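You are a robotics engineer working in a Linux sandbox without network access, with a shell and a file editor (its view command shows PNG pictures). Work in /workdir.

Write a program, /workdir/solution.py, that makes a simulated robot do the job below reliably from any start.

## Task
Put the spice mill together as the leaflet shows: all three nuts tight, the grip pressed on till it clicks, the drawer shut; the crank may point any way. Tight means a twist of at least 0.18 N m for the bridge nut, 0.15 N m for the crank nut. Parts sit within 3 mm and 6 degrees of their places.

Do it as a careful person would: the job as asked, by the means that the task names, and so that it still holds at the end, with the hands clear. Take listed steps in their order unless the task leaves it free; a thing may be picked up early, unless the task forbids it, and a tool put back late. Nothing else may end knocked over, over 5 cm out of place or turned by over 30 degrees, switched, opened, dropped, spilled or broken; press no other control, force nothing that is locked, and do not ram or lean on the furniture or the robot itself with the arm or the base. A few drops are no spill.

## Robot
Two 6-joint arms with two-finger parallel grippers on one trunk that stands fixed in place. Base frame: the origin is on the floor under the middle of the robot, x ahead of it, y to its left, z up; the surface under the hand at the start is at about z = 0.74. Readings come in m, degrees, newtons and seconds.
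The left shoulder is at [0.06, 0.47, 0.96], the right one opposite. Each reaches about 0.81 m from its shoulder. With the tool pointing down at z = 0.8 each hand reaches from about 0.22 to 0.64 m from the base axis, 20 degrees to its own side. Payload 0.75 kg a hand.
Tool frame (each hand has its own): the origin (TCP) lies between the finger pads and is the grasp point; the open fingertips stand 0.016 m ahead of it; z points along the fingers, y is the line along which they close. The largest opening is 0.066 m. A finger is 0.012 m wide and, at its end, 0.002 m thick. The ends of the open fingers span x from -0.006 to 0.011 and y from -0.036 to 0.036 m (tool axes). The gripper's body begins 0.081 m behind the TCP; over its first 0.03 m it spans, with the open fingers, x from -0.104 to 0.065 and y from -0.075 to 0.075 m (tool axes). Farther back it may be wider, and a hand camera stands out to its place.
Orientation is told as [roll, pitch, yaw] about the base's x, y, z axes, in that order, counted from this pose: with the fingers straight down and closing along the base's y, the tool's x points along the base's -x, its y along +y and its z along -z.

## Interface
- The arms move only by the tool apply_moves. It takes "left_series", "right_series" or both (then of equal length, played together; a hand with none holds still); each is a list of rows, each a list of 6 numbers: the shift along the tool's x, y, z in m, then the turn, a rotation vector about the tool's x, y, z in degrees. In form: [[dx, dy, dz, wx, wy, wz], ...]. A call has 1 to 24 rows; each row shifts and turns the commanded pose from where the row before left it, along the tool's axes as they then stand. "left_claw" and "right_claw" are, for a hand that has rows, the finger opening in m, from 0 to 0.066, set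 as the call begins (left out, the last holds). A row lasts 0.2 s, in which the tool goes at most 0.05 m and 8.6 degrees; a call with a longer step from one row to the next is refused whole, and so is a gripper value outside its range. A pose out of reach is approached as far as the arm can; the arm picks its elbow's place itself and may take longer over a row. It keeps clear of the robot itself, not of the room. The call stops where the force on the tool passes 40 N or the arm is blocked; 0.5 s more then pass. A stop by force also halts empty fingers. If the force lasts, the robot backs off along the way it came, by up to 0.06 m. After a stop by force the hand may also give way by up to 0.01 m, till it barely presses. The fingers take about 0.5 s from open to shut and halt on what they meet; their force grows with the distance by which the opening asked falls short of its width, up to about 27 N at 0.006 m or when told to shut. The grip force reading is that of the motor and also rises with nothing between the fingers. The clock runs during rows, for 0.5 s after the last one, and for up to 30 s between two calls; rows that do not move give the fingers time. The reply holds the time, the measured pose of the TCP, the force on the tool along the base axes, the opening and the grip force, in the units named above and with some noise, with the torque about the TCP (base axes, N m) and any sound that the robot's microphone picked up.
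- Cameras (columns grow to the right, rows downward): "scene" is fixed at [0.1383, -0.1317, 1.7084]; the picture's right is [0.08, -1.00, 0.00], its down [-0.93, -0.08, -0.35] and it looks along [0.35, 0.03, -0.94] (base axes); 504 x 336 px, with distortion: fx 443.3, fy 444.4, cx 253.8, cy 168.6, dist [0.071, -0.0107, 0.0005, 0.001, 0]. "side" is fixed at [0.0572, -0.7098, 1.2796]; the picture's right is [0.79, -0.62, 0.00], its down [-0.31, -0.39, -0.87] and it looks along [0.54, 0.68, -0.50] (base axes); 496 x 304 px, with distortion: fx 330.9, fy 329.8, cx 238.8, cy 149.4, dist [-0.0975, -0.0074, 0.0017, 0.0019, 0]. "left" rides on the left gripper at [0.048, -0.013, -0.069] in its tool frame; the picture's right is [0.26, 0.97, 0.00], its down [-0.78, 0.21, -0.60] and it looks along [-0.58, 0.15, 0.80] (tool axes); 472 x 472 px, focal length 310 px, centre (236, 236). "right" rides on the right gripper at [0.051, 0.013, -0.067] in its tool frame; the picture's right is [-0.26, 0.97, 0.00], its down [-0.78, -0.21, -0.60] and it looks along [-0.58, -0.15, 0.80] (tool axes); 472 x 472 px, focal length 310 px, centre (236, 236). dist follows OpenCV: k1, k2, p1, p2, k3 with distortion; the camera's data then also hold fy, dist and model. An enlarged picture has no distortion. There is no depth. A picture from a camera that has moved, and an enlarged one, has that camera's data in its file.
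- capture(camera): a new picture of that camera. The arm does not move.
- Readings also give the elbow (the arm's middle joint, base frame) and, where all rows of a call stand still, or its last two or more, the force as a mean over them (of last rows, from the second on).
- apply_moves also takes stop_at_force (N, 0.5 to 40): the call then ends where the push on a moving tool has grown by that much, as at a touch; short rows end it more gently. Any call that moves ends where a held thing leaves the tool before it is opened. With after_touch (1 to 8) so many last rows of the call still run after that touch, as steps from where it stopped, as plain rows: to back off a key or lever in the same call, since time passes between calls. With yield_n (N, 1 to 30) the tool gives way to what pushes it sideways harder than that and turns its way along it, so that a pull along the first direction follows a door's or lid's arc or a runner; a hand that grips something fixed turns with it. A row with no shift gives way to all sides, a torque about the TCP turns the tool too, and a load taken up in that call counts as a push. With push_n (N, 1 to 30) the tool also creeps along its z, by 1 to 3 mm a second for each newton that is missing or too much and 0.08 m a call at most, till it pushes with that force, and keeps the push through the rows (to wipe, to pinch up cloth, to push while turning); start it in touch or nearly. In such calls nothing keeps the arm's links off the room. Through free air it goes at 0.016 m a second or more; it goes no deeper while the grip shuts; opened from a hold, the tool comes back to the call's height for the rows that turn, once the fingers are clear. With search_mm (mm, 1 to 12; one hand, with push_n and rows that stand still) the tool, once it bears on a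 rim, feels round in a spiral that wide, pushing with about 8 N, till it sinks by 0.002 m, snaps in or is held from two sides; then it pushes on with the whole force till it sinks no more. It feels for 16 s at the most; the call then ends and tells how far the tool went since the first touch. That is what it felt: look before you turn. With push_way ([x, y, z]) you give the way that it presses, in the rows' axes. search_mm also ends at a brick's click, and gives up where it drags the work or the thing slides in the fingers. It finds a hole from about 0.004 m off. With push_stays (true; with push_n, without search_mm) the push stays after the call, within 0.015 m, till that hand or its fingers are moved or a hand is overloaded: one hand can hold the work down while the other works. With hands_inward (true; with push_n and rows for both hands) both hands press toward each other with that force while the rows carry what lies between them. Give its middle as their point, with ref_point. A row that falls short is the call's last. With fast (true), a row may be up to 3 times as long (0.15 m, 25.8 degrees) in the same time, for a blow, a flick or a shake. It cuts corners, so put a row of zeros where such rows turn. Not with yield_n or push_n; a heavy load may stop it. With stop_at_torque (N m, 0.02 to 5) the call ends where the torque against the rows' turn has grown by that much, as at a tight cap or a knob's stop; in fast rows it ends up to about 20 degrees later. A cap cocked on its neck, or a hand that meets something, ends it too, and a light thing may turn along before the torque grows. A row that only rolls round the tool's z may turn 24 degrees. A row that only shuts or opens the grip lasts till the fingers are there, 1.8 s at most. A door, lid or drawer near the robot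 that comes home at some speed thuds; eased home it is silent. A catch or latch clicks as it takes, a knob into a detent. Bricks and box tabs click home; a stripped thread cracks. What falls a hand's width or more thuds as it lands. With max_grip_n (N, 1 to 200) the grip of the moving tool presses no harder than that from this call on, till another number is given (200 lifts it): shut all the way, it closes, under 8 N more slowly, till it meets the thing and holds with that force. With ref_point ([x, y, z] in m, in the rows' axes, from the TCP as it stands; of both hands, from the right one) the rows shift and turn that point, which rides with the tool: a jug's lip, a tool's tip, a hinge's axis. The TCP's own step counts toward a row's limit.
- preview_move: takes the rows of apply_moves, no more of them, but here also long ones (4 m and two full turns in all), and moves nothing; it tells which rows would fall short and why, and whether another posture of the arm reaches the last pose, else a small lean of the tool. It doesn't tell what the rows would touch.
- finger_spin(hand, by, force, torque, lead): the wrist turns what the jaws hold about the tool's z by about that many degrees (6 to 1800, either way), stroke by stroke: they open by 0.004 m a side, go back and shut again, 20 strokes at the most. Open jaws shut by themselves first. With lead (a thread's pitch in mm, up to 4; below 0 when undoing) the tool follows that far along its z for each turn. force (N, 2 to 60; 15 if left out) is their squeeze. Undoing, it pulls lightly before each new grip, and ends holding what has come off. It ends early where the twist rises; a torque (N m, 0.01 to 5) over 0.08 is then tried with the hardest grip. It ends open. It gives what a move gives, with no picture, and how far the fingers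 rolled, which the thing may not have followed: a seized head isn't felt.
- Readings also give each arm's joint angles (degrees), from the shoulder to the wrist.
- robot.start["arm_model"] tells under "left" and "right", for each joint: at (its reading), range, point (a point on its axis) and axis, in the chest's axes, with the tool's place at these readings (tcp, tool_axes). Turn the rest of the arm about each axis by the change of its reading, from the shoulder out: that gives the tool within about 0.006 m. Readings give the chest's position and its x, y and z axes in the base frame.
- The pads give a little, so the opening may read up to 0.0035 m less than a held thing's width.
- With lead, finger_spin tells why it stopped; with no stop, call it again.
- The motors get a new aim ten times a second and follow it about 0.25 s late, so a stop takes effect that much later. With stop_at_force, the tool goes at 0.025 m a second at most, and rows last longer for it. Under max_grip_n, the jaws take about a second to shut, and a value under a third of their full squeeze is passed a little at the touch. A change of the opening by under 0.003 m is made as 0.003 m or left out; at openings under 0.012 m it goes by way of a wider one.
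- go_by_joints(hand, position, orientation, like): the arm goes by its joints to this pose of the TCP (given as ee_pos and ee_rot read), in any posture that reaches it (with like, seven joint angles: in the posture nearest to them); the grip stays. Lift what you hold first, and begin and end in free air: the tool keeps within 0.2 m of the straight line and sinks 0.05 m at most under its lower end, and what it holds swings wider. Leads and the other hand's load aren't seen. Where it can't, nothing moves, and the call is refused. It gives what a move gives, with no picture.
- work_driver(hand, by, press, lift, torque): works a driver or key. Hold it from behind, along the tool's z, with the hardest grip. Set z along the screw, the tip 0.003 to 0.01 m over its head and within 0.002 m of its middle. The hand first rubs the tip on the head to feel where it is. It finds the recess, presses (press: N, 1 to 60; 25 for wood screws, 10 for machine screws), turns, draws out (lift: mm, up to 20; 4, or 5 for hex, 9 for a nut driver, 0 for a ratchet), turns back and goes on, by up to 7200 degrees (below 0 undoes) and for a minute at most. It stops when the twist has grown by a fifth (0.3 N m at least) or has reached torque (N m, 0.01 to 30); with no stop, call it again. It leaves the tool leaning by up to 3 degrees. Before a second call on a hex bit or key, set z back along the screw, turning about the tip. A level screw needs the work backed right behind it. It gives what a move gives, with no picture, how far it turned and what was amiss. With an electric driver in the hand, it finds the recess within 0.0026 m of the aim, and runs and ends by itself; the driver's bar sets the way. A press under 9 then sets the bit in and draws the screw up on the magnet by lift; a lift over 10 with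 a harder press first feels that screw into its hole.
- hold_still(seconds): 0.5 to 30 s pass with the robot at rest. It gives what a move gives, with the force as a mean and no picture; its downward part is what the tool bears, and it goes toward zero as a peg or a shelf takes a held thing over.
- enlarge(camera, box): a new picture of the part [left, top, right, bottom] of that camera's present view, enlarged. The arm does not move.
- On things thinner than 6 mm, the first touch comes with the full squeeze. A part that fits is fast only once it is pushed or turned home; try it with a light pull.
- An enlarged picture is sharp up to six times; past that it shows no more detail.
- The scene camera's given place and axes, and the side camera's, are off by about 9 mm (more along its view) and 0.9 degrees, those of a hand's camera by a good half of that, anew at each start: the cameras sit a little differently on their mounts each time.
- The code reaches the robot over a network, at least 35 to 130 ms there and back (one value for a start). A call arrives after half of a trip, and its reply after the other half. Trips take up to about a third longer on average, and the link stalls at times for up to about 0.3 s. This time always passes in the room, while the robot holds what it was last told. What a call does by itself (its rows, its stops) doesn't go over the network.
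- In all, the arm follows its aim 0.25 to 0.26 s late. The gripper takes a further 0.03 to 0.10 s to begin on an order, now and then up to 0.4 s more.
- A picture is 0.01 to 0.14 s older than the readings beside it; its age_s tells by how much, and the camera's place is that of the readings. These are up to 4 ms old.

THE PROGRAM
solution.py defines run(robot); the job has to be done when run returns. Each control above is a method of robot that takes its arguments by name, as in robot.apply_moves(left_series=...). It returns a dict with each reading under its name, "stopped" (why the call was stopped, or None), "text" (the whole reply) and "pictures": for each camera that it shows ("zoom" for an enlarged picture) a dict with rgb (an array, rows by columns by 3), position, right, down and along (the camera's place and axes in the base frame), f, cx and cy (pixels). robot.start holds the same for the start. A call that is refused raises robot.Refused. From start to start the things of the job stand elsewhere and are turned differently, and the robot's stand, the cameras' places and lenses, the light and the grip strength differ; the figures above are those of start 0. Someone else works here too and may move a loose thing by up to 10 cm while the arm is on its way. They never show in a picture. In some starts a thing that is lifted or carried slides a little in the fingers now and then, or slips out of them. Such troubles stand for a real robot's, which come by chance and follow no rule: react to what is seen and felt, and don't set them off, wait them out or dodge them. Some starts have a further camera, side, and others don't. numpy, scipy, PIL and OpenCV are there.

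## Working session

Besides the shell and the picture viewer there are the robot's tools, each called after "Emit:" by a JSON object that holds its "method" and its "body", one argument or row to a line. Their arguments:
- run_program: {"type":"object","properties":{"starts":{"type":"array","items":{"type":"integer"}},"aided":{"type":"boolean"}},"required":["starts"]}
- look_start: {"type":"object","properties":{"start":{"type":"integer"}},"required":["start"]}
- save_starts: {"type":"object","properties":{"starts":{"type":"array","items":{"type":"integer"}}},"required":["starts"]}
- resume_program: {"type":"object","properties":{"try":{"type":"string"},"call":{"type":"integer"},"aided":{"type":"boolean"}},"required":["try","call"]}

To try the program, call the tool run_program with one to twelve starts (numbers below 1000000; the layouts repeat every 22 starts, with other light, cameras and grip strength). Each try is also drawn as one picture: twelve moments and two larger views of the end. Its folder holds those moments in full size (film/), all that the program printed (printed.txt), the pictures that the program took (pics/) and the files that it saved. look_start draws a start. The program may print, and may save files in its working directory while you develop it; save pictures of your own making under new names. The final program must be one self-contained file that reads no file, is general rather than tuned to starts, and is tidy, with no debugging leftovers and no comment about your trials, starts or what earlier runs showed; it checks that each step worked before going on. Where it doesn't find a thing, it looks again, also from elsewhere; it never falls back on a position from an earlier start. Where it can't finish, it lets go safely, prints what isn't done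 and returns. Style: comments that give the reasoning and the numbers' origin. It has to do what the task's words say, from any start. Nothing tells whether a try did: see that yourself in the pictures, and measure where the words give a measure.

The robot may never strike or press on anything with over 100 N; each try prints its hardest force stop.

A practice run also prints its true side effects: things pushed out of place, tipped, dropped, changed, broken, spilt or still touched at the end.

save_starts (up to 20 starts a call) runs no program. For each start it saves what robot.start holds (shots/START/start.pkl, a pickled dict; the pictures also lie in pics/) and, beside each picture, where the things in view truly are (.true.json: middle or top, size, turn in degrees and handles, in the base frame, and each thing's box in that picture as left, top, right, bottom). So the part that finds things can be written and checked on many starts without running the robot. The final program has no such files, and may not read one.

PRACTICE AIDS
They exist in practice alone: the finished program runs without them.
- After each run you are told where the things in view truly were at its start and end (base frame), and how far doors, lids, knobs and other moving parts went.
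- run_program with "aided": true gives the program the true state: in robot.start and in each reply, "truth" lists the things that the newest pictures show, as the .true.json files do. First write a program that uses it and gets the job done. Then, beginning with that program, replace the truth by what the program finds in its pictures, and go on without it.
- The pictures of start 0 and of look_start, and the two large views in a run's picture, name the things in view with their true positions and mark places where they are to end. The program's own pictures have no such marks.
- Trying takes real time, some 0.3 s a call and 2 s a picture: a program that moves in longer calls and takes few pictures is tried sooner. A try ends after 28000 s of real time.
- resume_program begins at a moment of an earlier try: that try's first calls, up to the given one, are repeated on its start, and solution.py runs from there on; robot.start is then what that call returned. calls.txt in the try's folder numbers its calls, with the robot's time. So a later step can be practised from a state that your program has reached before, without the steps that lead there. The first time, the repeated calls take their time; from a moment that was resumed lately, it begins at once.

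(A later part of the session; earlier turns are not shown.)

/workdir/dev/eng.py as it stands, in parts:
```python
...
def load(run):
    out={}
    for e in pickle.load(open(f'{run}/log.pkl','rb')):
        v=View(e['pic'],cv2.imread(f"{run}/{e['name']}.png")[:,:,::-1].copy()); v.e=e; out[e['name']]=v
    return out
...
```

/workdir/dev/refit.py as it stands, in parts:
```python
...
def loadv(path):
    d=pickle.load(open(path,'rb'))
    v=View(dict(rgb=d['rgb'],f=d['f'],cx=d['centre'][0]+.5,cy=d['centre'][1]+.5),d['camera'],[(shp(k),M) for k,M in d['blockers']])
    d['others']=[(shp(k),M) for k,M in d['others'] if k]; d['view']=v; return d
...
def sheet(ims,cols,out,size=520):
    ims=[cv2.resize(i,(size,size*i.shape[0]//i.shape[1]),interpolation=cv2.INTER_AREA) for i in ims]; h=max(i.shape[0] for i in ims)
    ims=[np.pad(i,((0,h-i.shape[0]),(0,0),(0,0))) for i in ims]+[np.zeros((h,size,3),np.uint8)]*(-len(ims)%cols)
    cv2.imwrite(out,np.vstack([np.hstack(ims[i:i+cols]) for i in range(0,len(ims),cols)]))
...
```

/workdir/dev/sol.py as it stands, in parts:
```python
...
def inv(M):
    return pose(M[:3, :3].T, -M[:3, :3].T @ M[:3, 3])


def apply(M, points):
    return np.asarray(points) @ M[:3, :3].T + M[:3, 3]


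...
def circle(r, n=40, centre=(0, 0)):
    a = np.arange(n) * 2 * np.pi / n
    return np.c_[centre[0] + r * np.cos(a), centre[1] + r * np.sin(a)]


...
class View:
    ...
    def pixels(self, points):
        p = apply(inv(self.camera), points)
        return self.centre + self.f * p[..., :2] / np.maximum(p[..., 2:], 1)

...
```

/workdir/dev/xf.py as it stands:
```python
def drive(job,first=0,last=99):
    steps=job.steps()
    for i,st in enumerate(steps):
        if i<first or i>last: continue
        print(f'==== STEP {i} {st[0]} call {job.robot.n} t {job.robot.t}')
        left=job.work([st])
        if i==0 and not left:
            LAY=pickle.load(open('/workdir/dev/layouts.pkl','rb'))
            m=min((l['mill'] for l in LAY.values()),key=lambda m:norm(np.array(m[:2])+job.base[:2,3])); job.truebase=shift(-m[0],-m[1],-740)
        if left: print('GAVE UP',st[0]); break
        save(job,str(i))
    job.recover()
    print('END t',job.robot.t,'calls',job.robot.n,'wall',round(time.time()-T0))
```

View /tmp/m.png

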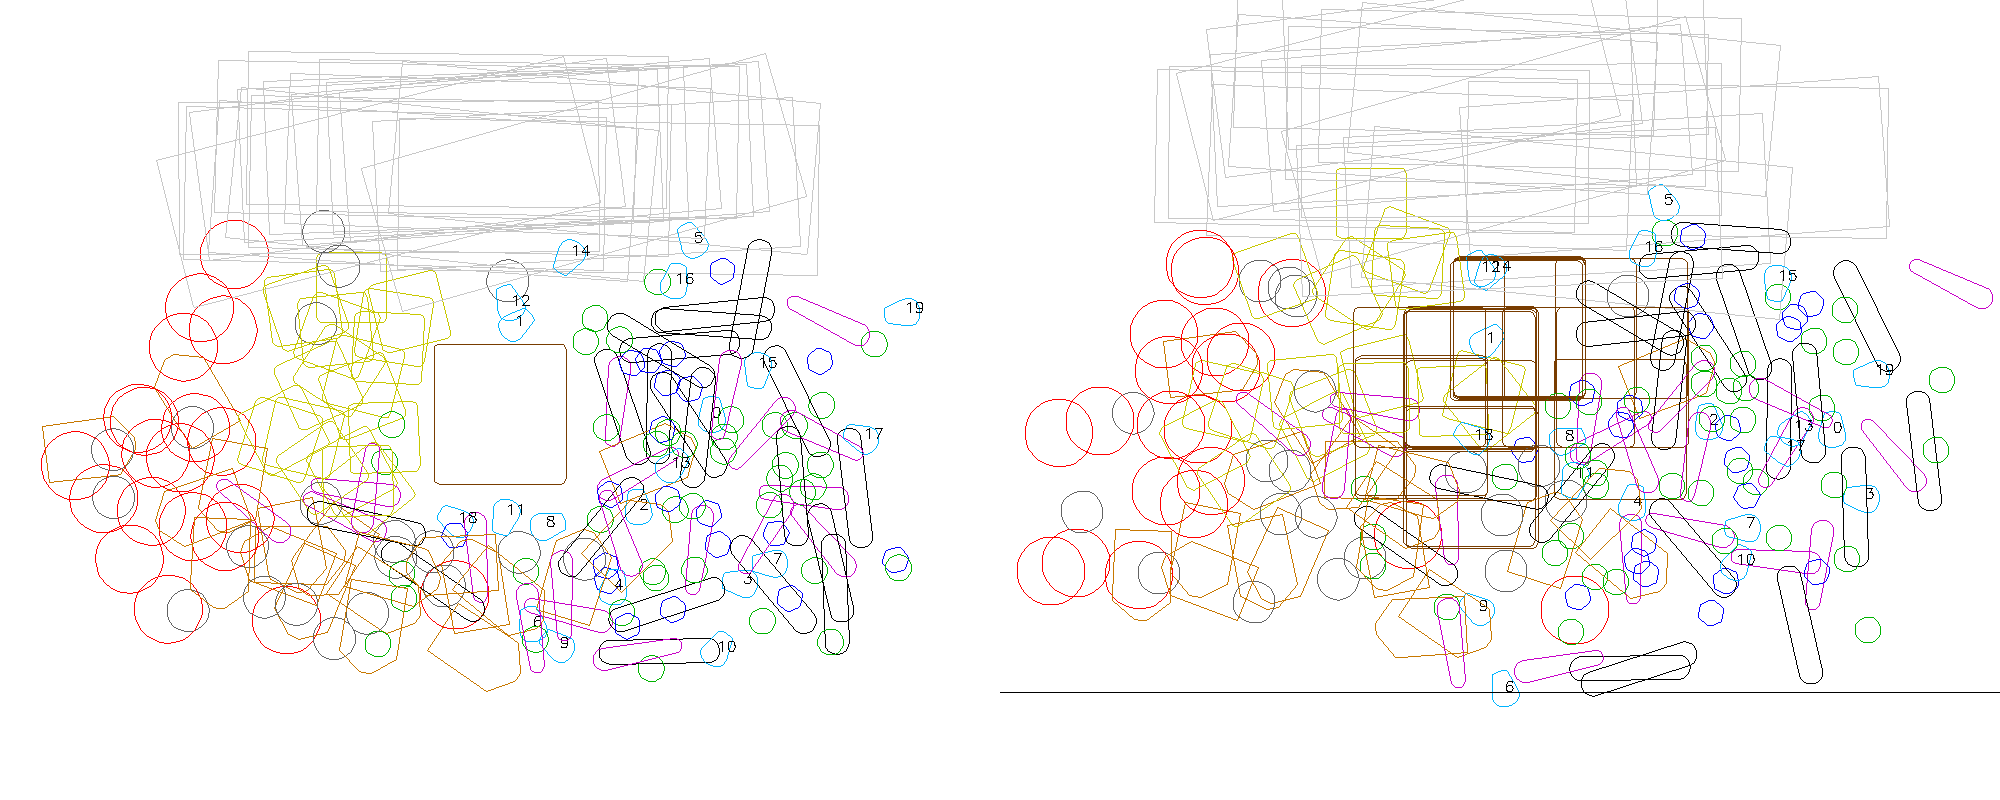

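```bash
cd /workdir; sed -n '/see 192/,/LEFT/p' runs/036_start9/printed.txt | cut -c1-120;  sed -n '/see 251/,/LEFT/p' runs/036_start2/printed.txt | cut -c1-120; cat > dev/plate2.py <<'E'
from refit import *
ims=[]
for s,n in ((9,87),(9,98),(5,91),(5,108)):
    d=loadv(f'/workdir/runs/036_start{s}/v{n:04d}_drawer.pkl'); v=d['view']
    st=pickle.load(open(f'/workdir/runs/036_start{s}/ck_0.pkl','rb'))[1]; B=st['arms'][0]['base']
    im=(np.clip((v.rgb[:,:,::-1]/255.)**0.5,0,1)*255).astype(np.uint8).copy(); print(apply(inv(B),v.camera[:3,3]))
    for (x,z),c in (((200,833),(0,0,255)),((200,813),(0,255,0)),((200,793),(255,0,0)),((200,740),(0,255,255))):
        u=v.pixels(apply(B,np.array([[x,y,z] for y in range(-200,300,10)],float)))
        for p in u: cv2.circle(im,tuple(np.int32(p)),2,c,-1)
    ims.append(im)
sheet(ims,4,'/tmp/m.png',480)
E
cd dev; python plate2.py
```

```text
   see 192 spindle 0.71 n178 d [-0.1   0.01 -0.08  0.02  0.09 -0.03]
    sink [ 0.25  0.7   1.87 -0.12 -0.24  0.17] 1.4 [-1.5  1.9 -1.6]
    sink [ 0.25  0.7  -0.4   0.01 -0.09  0.16] 1.5 [-1.1  1.8 -1.1]
    sink [-0.17 -0.12  9.68  0.25  0.2  -0.16] 1.0 [-2.8  2.5 -0.5]
    sink [ 1.97 -2.59  8.93 -0.28 -0.55 -0.33] 3.3 [ 0.9 -1.8  4.3]
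    sink [ 1.98 -2.58  8.83 -0.57 -0.92 -0.04] 6.2 [ 1.3 -1.1  8.8]
    wiggle [-3.18  2.05  8.46 -0.17 -0.34  0.03] 5.8 [0.  0.6 2.2]
    sink [-3.08  2.05  8.46 -0.17 -0.34  0.03] 8.8 [-0.8  1.6  5.5]
    wiggle [ 0.69 -1.09  8.14 -0.45 -0.5   0.06] 8.5 [ 0.6 -0.1  6.2]
  LEFT spindle 11 8.1 [ 0.69 -1.09  8.14 -0.45 -0.5   0.06]
   see 251 spindle 0.57 n172 d [-0.81  0.48  0.17  0.5   0.79  0.  ]
    sink [ -0.36  -0.05 -13.55   0.41   0.35  -0.24] 0 [ 3.3 -4.8  0.7]
    sink [-1.37 -0.34 15.48 -0.2   0.37 -0.12] 0 [-0.1  1.6 -1.1]
    sink [-0.56 -0.17 12.7   0.16  0.18 -0.25] 0.2 [-4.1  3.7 -0.2]
    sink [ 0.68 -0.48 11.23 -0.07 -0.43 -0.17] 1.7 [-1.1  2.1 -0.2]
    sink [ 0.12 -0.96 10.12 -0.48 -0.06 -0.1 ] 3.6 [ 0.5 -1.4  1. ]
    sink [ 0.18 -0.55 10.05 -0.39 -0.01  0.45] 6.6 [-2.8  1.6  2.8]
    sink [ 0.48 -0.94 10.01 -0.51 -0.31  0.32] 9.5 [-3.1  4.3  2.5]
    sink [ 0.58 -1.04 10.01 -0.47 -0.35  0.31] 12.5 [-2.6  2.1  4.6]
    sink [ 0.86 -1.41 10.19 -0.48 -0.61  0.26] 15.7 [-3.1  3.5  6.7]
    wiggle [ 1.12 -1.86  9.95 -0.7  -0.96  0.28] 15.5 [ 0.9 -1.7  6. ]
    wiggle [-0.17 -1.15  9.45 -0.77 -1.04  0.1 ] 15.0 [ 0.7 -2.5  8.2]
  LEFT spindle 11 9.5 [-0.17 -1.15  9.45 -0.77 -1.04  0.1 ]
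[453.55 139.73 879.34]
[432.31 137.78 855.06]
[476.69 -90.96 831.9 ]
[448.23 -81.   822.56]
```

View /tmp/m.png

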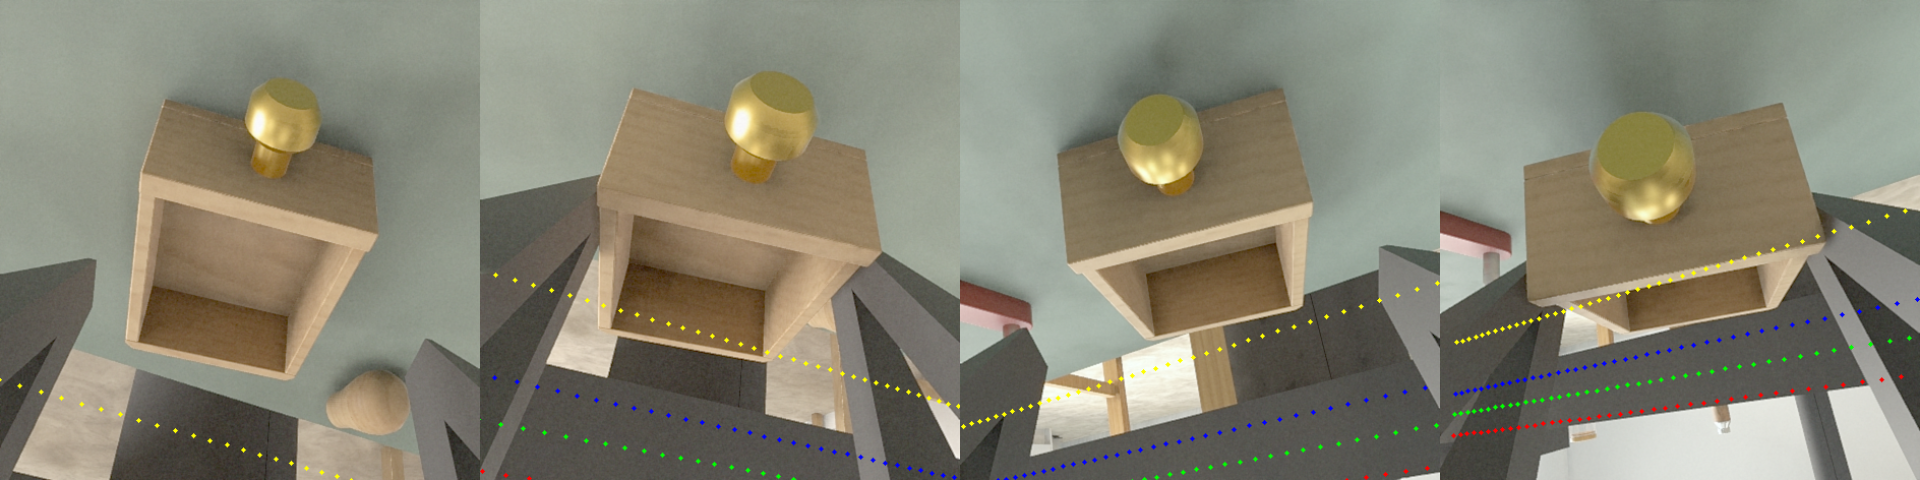

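```bash
cd /workdir; ls; ls src dev; wc -l src/*.py; git log --oneline | head; cat build.py
```

```text
build.py
dev
mont.py
pics
runs
shots
show.sh
solution.py
src
start0
dev:
__pycache__
ba0.py
ba1.py
ba2.py
cache0.py
cams.pkl
col0.py
col1.py
cu0.py
det0.py
eng.py
fing0.py
fing1.py
hooks.py
hy0.py
hy1.py
kdata.pkl
kfit0.py
kfit1.py
kin.py
layouts.pkl
leaf.pkl
lf0.py
lf1.py
lf2.py
lf3.py
lib0.py
millpos.py
od.py
off.py
parts0.py
pl0.py
pl1.py
pl2.py
pl3.py
plate.py
plate2.py
plotlay.py
plotlay2.py
refit.py
rel.py
rf_cap.py
rf_crank.py
rf_drawer.py
rf_grip.py
rf_nut.py
rf_spindle.py
sol.py
x1.py
x10.py
x11.py
x2.py
x3.py
x4.py
x5.py
x6.py
x7.py
x8.py
x9.py
xa.py
xf.py

src:
00_head.py
10_shapes.py
20_vision.py
30_arm.py
40_plan.py
50_survey.py
60_job.py
70_handle.py
80_steps.py
90_job.py
   89 src/00_head.py
  136 src/10_shapes.py
  160 src/20_vision.py
  174 src/30_arm.py
  134 src/40_plan.py
  137 src/50_survey.py
  212 src/60_job.py
  234 src/70_handle.py
  236 src/80_steps.py
  220 src/90_job.py
 1732 total
#!/usr/bin/env python
import sys,glob
src='\n\n'.join(open(f).read() for f in sorted(glob.glob('/workdir/src/*.py')))
open('/workdir/dev/sol.py','w').write(src)
if len(sys.argv)>1:
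    src+='\n\n'+open('/workdir/dev/hooks.py').read()+'\n\n'+open('/workdir/dev/xf.py').read()
    if sys.argv[1]!='dev': src+='\n\n'+open(sys.argv[1]).read()
open('/workdir/solution.py','w').write(src)bash: git: command not found
```

```bash
cd /workdir; cat src/00_head.py src/10_shapes.py src/20_vision.py
```

```text
"""Puts the spice mill together with two ViperX arms.

Lengths are in mm and angles in degrees.  Poses are 4 x 4 matrices in the mill's frame: the origin lies on the
table under the spindle, x points to the mill's back and z up.
"""
import time
from functools import partial

import cv2
import numpy as np
from scipy.optimize import least_squares
from scipy.spatial.transform import Rotation


class Trouble(Exception):
    """A step did not work; the text says which."""


# ---------------------------------------------------------------------------------------------------------------
# Poses
# ---------------------------------------------------------------------------------------------------------------

def pose(R=None, p=(0, 0, 0)):
    M = np.eye(4)
    M[:3, 3] = p
    if R is not None:
        M[:3, :3] = R
    return M


def shift(x=0.0, y=0.0, z=0.0):
    return pose(None, (x, y, z))


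def turn(axis, angle):
    """The turn about the x (0), y (1) or z (2) axis."""
    c, s = np.cos(np.radians(angle)), np.sin(np.radians(angle))
    i, j = (axis + 1) % 3, (axis + 2) % 3
    M = np.eye(4)
    M[i, i], M[i, j], M[j, i], M[j, j] = c, -s, s, c
    return M


def inv(M):
    return pose(M[:3, :3].T, -M[:3, :3].T @ M[:3, 3])


def apply(M, points):
    return np.asarray(points) @ M[:3, :3].T + M[:3, 3]


def from_vector(v):
    """Six numbers, a shift and a rotation vector, as a pose."""
    return pose(Rotation.from_rotvec(np.radians(v[3:6])).as_matrix(), v[:3])


def to_vector(M):
    return np.r_[M[:3, 3], np.degrees(Rotation.from_matrix(M[:3, :3]).as_rotvec())]


def gap(A, B):
    """The shift and the turn that lead from pose A to pose B, along the outer axes."""
    return to_vector(pose(B[:3, :3] @ A[:3, :3].T, B[:3, 3] - A[:3, 3]))


def moved(A, v):
    """Pose A shifted, and turned about its own origin, along the outer axes."""
    return pose(from_vector(v)[:3, :3] @ A[:3, :3], A[:3, 3] + v[:3])


def heading(v):
    return np.degrees(np.arctan2(v[1], v[0]))


def wrap(angle, period=360):
    return (angle + period / 2) % period - period / 2


def slant(M):
    """The angle between a pose's z axis and the vertical."""
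    return np.degrees(np.arccos(np.clip(M[2, 2], -1, 1)))


def lean(point, azimuth, tilt):
    """The tool at a point, its fingers tilted from straight down toward an azimuth and closing level."""
    return shift(*point) @ turn(2, azimuth) @ turn(1, 180 - tilt)


norm = np.linalg.norm
# ---------------------------------------------------------------------------------------------------------------
# Shapes.  The sizes were measured by fitting these models to close pictures from several sides.
# ---------------------------------------------------------------------------------------------------------------

def circle(r, n=40, centre=(0, 0)):
    a = np.arange(n) * 2 * np.pi / n
    return np.c_[centre[0] + r * np.cos(a), centre[1] + r * np.sin(a)]


def oblong(x0, x1, y0, y1, r=0, n=4):
    """A rectangle with corners of radius r."""
    if r == 0:
        return np.array([[x1, y1], [x0, y1], [x0, y0], [x1, y0]], float)
    centres = ((x1 - r, y1 - r), (x0 + r, y1 - r), (x0 + r, y0 + r), (x1 - r, y0 + r))
    arcs = [np.radians(90 * k + np.linspace(0, 90, n + 1)) for k in range(4)]
    return np.vstack([np.c_[x + r * np.cos(a), y + r * np.sin(a)] for (x, y), a in zip(centres, arcs)])


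def star(outer, inner, n=48):
    """An outline with six lobes."""
    a = np.arange(n) * 2 * np.pi / n
    r = (outer + inner) / 2 + (outer - inner) / 2 * np.cos(6 * a)
    return np.c_[r * np.cos(a), r * np.sin(a)]


def level(outline, z):
    return np.c_[outline, np.full(len(outline), z)]


def prism(outline, z0, z1):
    middle = np.tile(outline.mean(0), (len(outline), 1))
    return np.array([level(middle, z0), level(outline, z0), level(outline, z1), level(middle, z1)])


def lathe(profile, n=40, centre=(0, 0)):
    return np.array([level(circle(r, n, centre), z) for r, z in profile])


class Shape:
    """A surface of lofts (stacks of outlines), with rims: further outlines that are seen from above."""

    def __init__(self, lofts, rims=()):
        points, quads, edges, sides = [], [], [], []
        n_points = n_quads = 0
        for loft in lofts:
            k, n, _ = loft.shape
            i = n_points + np.arange(k * n).reshape(k, n)
            j = np.roll(i, -1, 1)
            face = n_quads + np.arange((k - 1) * n).reshape(k - 1, n)
            points.append(loft.reshape(-1, 3))
            quads.append(np.stack([i[:-1], j[:-1], j[1:], i[1:]], -1).reshape(-1, 4))
            edges += [np.stack(pair, -1).reshape(-1, 2) for pair in ((i[1:-1], j[1:-1]), (i[:-1], i[1:]))]
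            sides += [np.stack(pair, -1).reshape(-1, 2)
                      for pair in ((face[:-1], face[1:]), (np.roll(face, 1, 1), face))]
            n_points += k * n
            n_quads += face.size
        quads = np.vstack(quads)
        corner = np.vstack(points)[quads]
        normal = np.cross(corner[:, 2] - corner[:, 0], corner[:, 3] - corner[:, 1])
        normal /= norm(normal, axis=1)[:, None] + 1e-12
        normals = [normal[np.vstack(sides)]]
        # A bend of over 50 degrees shows as a line even where both of its faces are seen.
        sharp = [(normals[0][:, 0] * normals[0][:, 1]).sum(1) < 0.65]
        for rim in rims:
            i = n_points + np.arange(len(rim))
            points.append(rim)
            edges.append(np.c_[i, np.roll(i, -1)])
            normals.append(np.tile([0, 0, 1.0], (len(rim), 2, 1)))
            sharp.append(np.ones(len(rim), bool))
            n_points += len(rim)
        self.points, self.edges = np.vstack(points), np.vstack(edges)
        self.normals, self.sharp = np.vstack(normals), np.concatenate(sharp)
        self.triangles = np.vstack([quads[:, [0, 1, 2]], quads[:, [0, 2, 3]]])
        self.middle = (self.points.min(0) + self.points.max(0)) / 2
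        self.radius = norm(self.points - self.middle, axis=1).max()


PORCH, TOP, STUD_Y, STUD_TIP, RECESS = 7.5, 74, 48, 130, 58     # heights on the mill, and its studs
PIN = 70        # from the crank's hub to its pin


def mill_shape():
    lofts = [prism(oblong(-48, 48, -60, 60, 6), 58, TOP), prism(oblong(-84, 56, -66, 66, 6), 0, PORCH),
             prism(oblong(-42, 42, 30, 46), PORCH, 42), prism(oblong(-42, 42, -46, -30), PORCH, 42),
             prism(oblong(-42, 42, -46, 46), 42, 58)]
    rims = [level(circle(21.5), TOP)]
    for side in (-1, 1):
        stud = (0, side * STUD_Y)
        lofts.append(prism(circle(6.1, 6, stud), TOP, TOP + 4.2))
        lofts.append(lathe([(3, TOP + 4.2), (3, STUD_TIP - 1), (2.1, STUD_TIP), (0, STUD_TIP)], 24, stud))
        rims.append(level(circle(3.5, 24, (-72, side * 56.2)), PORCH + 0.5))
    return Shape(lofts, rims)


def drawer_shape():
    """The origin is under the middle of the box; the knob is toward -x."""
    outer, inner = oblong(-30, 36, -28, 28), oblong(-30, 32, -24, 24)
    box = np.array([level(outer * 0, 0), level(outer, 0), level(outer, 30), level(inner, 30), level(inner, 4),
                    level(inner * 0, 4)])
    knob = lathe([(4.5, 0), (4.5, 8), (8.6, 10), (8.6, 15), (5.6, 18), (0, 18)], 24)
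    return Shape([box, prism(oblong(-36, -30, -29, 29), 0, 30), apply(shift(-36, 0, 15.5) @ turn(1, -90), knob)])


def finger_shapes(grow=0.0):
    """Both fingers when shut, in the tool's frame: wedges that taper to the tip."""
    g = grow
    tip = np.array([[5.6 + g, -g], [5.6 + g, 0.2 + g], [-4.8 - g, 0.2 + g], [-4.8 - g, -g]])
    root = np.array([[15.3 + g, 5 - g if g else 24.7], [15.3 + g, 24.8 + g], [-22.8 - g, 14 + g], [-22.8 - g, 5 - g]])
    loft = np.array([level(root, -35), level(tip, 16 + g), level(np.tile(tip.mean(0), (4, 1)), 16 + g)])
    return Shape([loft]), Shape([(loft * [1, -1, 1])[:, ::-1]])


HOPPER_PROFILE = [(27, 0), (26.7, 5), (24.9, 10), (26.7, 13), (28.4, 16), (30.4, 20), (31.7, 24), (33.1, 28), (34, 34)]

# A part's origin is at the foot of its axis as it stands in the mill; the spindle's is under its cone.
SHAPES = {
    'mill': mill_shape(),
    'block': Shape([prism(oblong(-35, 35, -35, 35, 6), 0, 18)]),
    'drawer': drawer_shape(),
    'spindle': Shape([lathe([(0, -11), (3.5, -11), (3.5, 0), (13, 0), (13, 2), (6.5, 19), (5, 19), (5, 86), (3, 86),
                             (3, 104.6), (2.1, 105.5), (0, 105.5)], 32)]),
    'ring': Shape([lathe([(15, 0), (19.8, 0), (21, 1.5), (21, 26), (16.8, 26), (14, 8), (15, 0)])]),
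    'hopper': Shape([lathe([(21.5, 10), (21.5, 0), *HOPPER_PROFILE, (31.4, 34), (26, 20), (21.5, 10)], 48)]),
    'bridge': Shape([prism(oblong(-60, 60, -12, 12, 11, 6), 0, 14)],
                    [level(circle(r, 24, (x, 0)), 14) for r, x in ((3.7, -STUD_Y), (5.5, 0), (3.7, STUD_Y))]),
    'nut': Shape([lathe([(0, 0), (6.5, 0), (6.5, 5.5), (12.2, 5.5), (12.9, 6.4), (12.9, 14.7), (12.2, 16), (0, 16)])],
                 [level(circle(3.85, 24), 16)]),
    'crank': Shape([prism(circle(11), 0, 11.7), prism(oblong(8, 79, -7, 7, 6.9, 6), 0, 9.7),
                    lathe([(3.5, 9.7), (3.5, 24), (2.3, 25.2), (0, 25.2)], 24, (PIN, 0))],
                   [level(circle(3.3, 24), 11.7)]),
    'cap': Shape([prism(circle(7), 0, 4), np.array([level(star(*r), z) for r, z in (
        ((0, 0), 4), ((13.07, 11.2), 4), ((13.07, 11.2), 15), ((10.06, 8.63), 18), ((0, 0), 18))])]),
    'grip': Shape([lathe([(0, 0), (8, 0), (8.5, 6), (12.5, 17), (13.5, 22), (13, 27), (10, 31), (5, 33), (0, 33)], 32)]),
    'leaflet': Shape([prism(oblong(0, 1, -210, 210), 9, 309)]),
}
FINGERS, FINGER_MASKS = finger_shapes(), finger_shapes(0.8)
# ---------------------------------------------------------------------------------------------------------------
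# Seeing: a shape's edges are drawn into a picture and its pose is moved till they lie on the picture's edges
# ---------------------------------------------------------------------------------------------------------------

BORDER = 100        # pixels around an edge map, so that a shape can slide out of the picture


def camera_pose(picture):
    u, _, vt = np.linalg.svd(np.array([picture['right'], picture['down'], picture['along']]).T)
    return pose(u @ vt, np.asarray(picture['position']) * 1e3)


class View:
    """A picture without distortion, with the camera's pose and the things (shape, pose) that block its sight."""

    def __init__(self, picture, camera, blockers=()):
        self.rgb, self.camera, self.blockers = picture['rgb'], camera, list(blockers)
        self.f, self.centre = picture['f'], np.array([picture['cx'], picture['cy']]) - 0.5
        self.image = cv2.GaussianBlur(self.rgb.astype(np.float32), (0, 0), 0.7)
        self.size = np.array(self.rgb.shape[1::-1])
        self.maps = {}

    def pixels(self, points):
        p = apply(inv(self.camera), points)
        return self.centre + self.f * p[..., :2] / np.maximum(p[..., 2:], 1)

    def hidden(self, points, things):
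        """Which points lie over 1 mm behind a face of one of the things."""
        eye = self.camera[:3, 3]
        distance = norm(points - eye, axis=1)[:, None]
        rays = ((points - eye) / distance).astype(np.float32)
        hidden = np.zeros(len(points), bool)
        for shape, M in things:
            near = norm(np.cross(rays, apply(M, shape.middle) - eye), axis=1) < shape.radius
            if near.any():
                t = (apply(M, shape.points) - eye)[shape.triangles]
                volume = (np.cross(t[:, 0], t[:, 1]) * t[:, 2]).sum(1)
                t, volume = t[volume < -1e-3], volume[volume < -1e-3, None]
                a, b, c = (rays[near] @ (np.cross(t[:, i - 2], t[:, i - 1]) / volume).T.astype(np.float32)
                           for i in range(3))
                hidden[near] |= ((a >= 0) & (b >= 0) & (c >= 0) & ((a + b + c) * (distance[near] - 1) > 1)).any(1)
        return hidden

    def outline(self, shape, M, others=(), spacing=5):
        """Points a few pixels apart on the edges that are in sight, and the edges' normals in the picture."""
        a, b = shape.points[shape.edges[:, 0]], shape.points[shape.edges[:, 1]]
        facing = ((apply(inv(M), self.camera[:3, 3]) - a)[:, None] * shape.normals).sum(2) > 0
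        keep = (facing[:, 0] != facing[:, 1]) | (shape.sharp & facing[:, 0])
        a, b = apply(M, a[keep]), apply(M, b[keep])
        keep = np.minimum(*((p - self.camera[:3, 3]) @ self.camera[:3, 2] for p in (a, b))) > 5
        a, b = a[keep], b[keep]
        along = self.pixels(b) - self.pixels(a)
        length = np.minimum(norm(along, axis=1), 1500)
        total = np.r_[0, np.cumsum(length)]
        at = np.arange(spacing / 2, total[-1], spacing)
        e = np.searchsorted(total, at, side='right') - 1
        points = a[e] + (b[e] - a[e]) * ((at - total[e]) / length[e])[:, None]
        u = self.pixels(points)
        keep = ((u > 3) & (u < self.size - 4)).all(1)
        keep[keep] = ~self.hidden(points[keep], [(shape, M), *others, *self.blockers])
        along = along[e[keep]] / norm(along[e[keep]], axis=1)[:, None]
        return points[keep], np.c_[along[:, 1], -along[:, 0]]

    def nearest_edges(self, u, normals, reach):
        """How far along each normal the likeliest edge lies, and how clear it is (0 to 1)."""
        steps = np.arange(-reach - 2, reach + 3, dtype=np.float32)
        line = u[:, None] + steps[None, :, None] * normals[:, None]
        colour = 0
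        for aside in (-1.2, 0, 1.2):
            at = (line + aside * normals[:, None, ::-1] * [-1, 1]).astype(np.float32)
            colour = colour + cv2.remap(self.image, at[..., 0], at[..., 1], cv2.INTER_LINEAR,
                                        borderMode=cv2.BORDER_REPLICATE) / 3
        change = colour[:, 2:] - colour[:, :-2]
        grey = change.mean(2, keepdims=True)
        # A change of hue counts for more than one of brightness, which shadows also make.
        strength = np.sqrt(grey[..., 0] ** 2 + 3 * ((change - grey) ** 2).sum(2))
        before, here, after = strength[:, :-2], strength[:, 1:-1], strength[:, 2:]
        peak = (here >= before) & (here > after)
        offset = steps[2:-2] + np.where(peak, 0.5 * (before - after) / np.minimum(before - 2 * here + after, -1e-6), 0)
        contrast = here / (colour[:, 2:-2].mean(2) + 20)
        clear = peak * np.clip((contrast - 0.02) / 0.12, 0, 1) * (1 + np.minimum(contrast, 1)) / 1.3
        best = np.arange(len(u)), (clear * np.exp(-0.5 * (offset / (0.6 * reach)) ** 2)).argmax(1)
        return offset[best], np.minimum(clear[best], 1)

    def edge_maps(self, step):
        """How well an edge of each of eight directions fits at every step-th pixel; 0 on average by chance."""
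        if step not in self.maps:
            small = cv2.GaussianBlur(self.image, (0, 0), 0.6 * step)[::step, ::step]
            grey = small.mean(2, keepdims=True)
            channels = np.concatenate([grey, 1.7 * (small - grey)], 2)
            gx, gy = (cv2.Sobel(channels, cv2.CV_32F, *d) / 4 / (grey + 20) for d in ((1, 0), (0, 1)))
            xx, xy, yy = (gx * gx).sum(2), (gx * gy).sum(2), (gy * gy).sum(2)
            strength, angle = np.clip((np.sqrt(xx + yy) - 0.03) / 0.15, 0, 1), 0.5 * np.arctan2(2 * xy, xx - yy)
            maps = [strength * (np.cos(angle - i * np.pi / 8) ** 8 - 0.27) / 0.73 for i in range(8)]
            self.maps[step] = np.pad(np.float32(maps), ((0, 0), (BORDER, BORDER), (BORDER, BORDER)))
        return self.maps[step]

    def slide(self, shape, M, reach, others=(), step=2):
        """Slides a shape across the picture by up to reach (mm).  Gives the best match and the pose there."""
        points, normals = self.outline(shape, M, others, 6)
        if len(points) < 8:
            return 0.0, M
        scale = ((points - self.camera[:3, 3]) @ self.camera[:3, 2]).mean() / self.f
        r, maps = min(int(reach / scale / step) + 1, BORDER - 1), self.edge_maps(step)
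        match = np.zeros((2 * r + 1, 2 * r + 1), np.float32)
        directions = np.round(np.arctan2(normals[:, 1], normals[:, 0]) / (np.pi / 8)).astype(int) % 8
        for (x, y), i in zip(np.round(self.pixels(points) / step).astype(int) + BORDER - r, directions):
            match += maps[i, y:y + 2 * r + 1, x:x + 2 * r + 1]
        y, x = np.unravel_index(match.argmax(), match.shape)
        return match.max() / len(points), shift(*(self.camera[:3, :2] @ [x - r, y - r] * step * scale)) @ M


class Fit:
    """A pose that was found; the share of the edges that were seen there, their number, and the pose's weight."""

    def __init__(self, M, score, count, weight):
        self.pose, self.score, self.count, self.weight = M, score, count, weight


def fit(sights, start, expected, sigma, frame, others=(), reaches=(10, 6, 4, 3, 2, 2)):
    """Fits one pose to sights: (view, shape, the shape's offset from that pose).

    The pose is held toward the expected one; sigma is its spread along and about the axes of frame.
    """
    M, prior = start, np.diag(1 / np.asarray(sigma, float) ** 2)
    for reach in reaches:
        slopes, offsets, clears = [], [], []
        for view, shape, offset in sights:
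            points, normals = view.outline(shape, M @ offset, others)
            if len(points):
                found, clear = view.nearest_edges(view.pixels(points), normals, reach)
                p = apply(inv(view.camera), points)
                slope = np.c_[normals, -(normals * p[:, :2]).sum(1) / p[:, 2]] * view.f / p[:, 2:]
                slope = slope @ view.camera[:3, :3].T @ frame[:3, :3]
                slopes.append(np.c_[slope, np.radians(np.cross(apply(inv(frame), points), slope))])
                offsets.append(found)
                clears.append(clear)
        if not slopes:
            return Fit(M, 0.0, 0, np.zeros((6, 6)))
        J, found, clear = np.vstack(slopes), np.concatenate(offsets), np.concatenate(clears)
        strayed = to_vector(inv(frame) @ M @ inv(expected) @ frame)
        # A wide search also takes wrong edges, so it is trusted less.
        trust = min(1.0, (3 / reach) ** 2)
        w = clear * trust
        for _ in range(8):
            weight = J.T @ (J * w[:, None])
            step = np.linalg.solve(weight + prior, J.T @ (w * found) - prior @ strayed)
            rest = found - J @ step
            w = clear * trust / (1 + (rest / (0.25 * reach)) ** 2) ** 2
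        M = frame @ from_vector(step) @ inv(frame) @ M
    return Fit(M, float((clear * (abs(rest) < 1)).mean()), len(rest), weight)


def locate(view, shape, expected, sigma, frame=None, others=(), guesses=None, reach=None, keep=2):
    """Finds a shape in one view: slides each guess into place, then fits the best of them."""
    frame = pose(None, apply(expected, shape.middle)) if frame is None else frame
    reach = 3 * max(sigma[:3]) if reach is None else reach
    slid = sorted((view.slide(shape, M, reach, others) for M in guesses or [expected]), key=lambda s: -s[0])
    fits = [fit([(view, shape, np.eye(4))], M, expected, sigma, frame, others) for _, M in slid[:keep]]
    return max(fits, key=lambda f: f.score)
```

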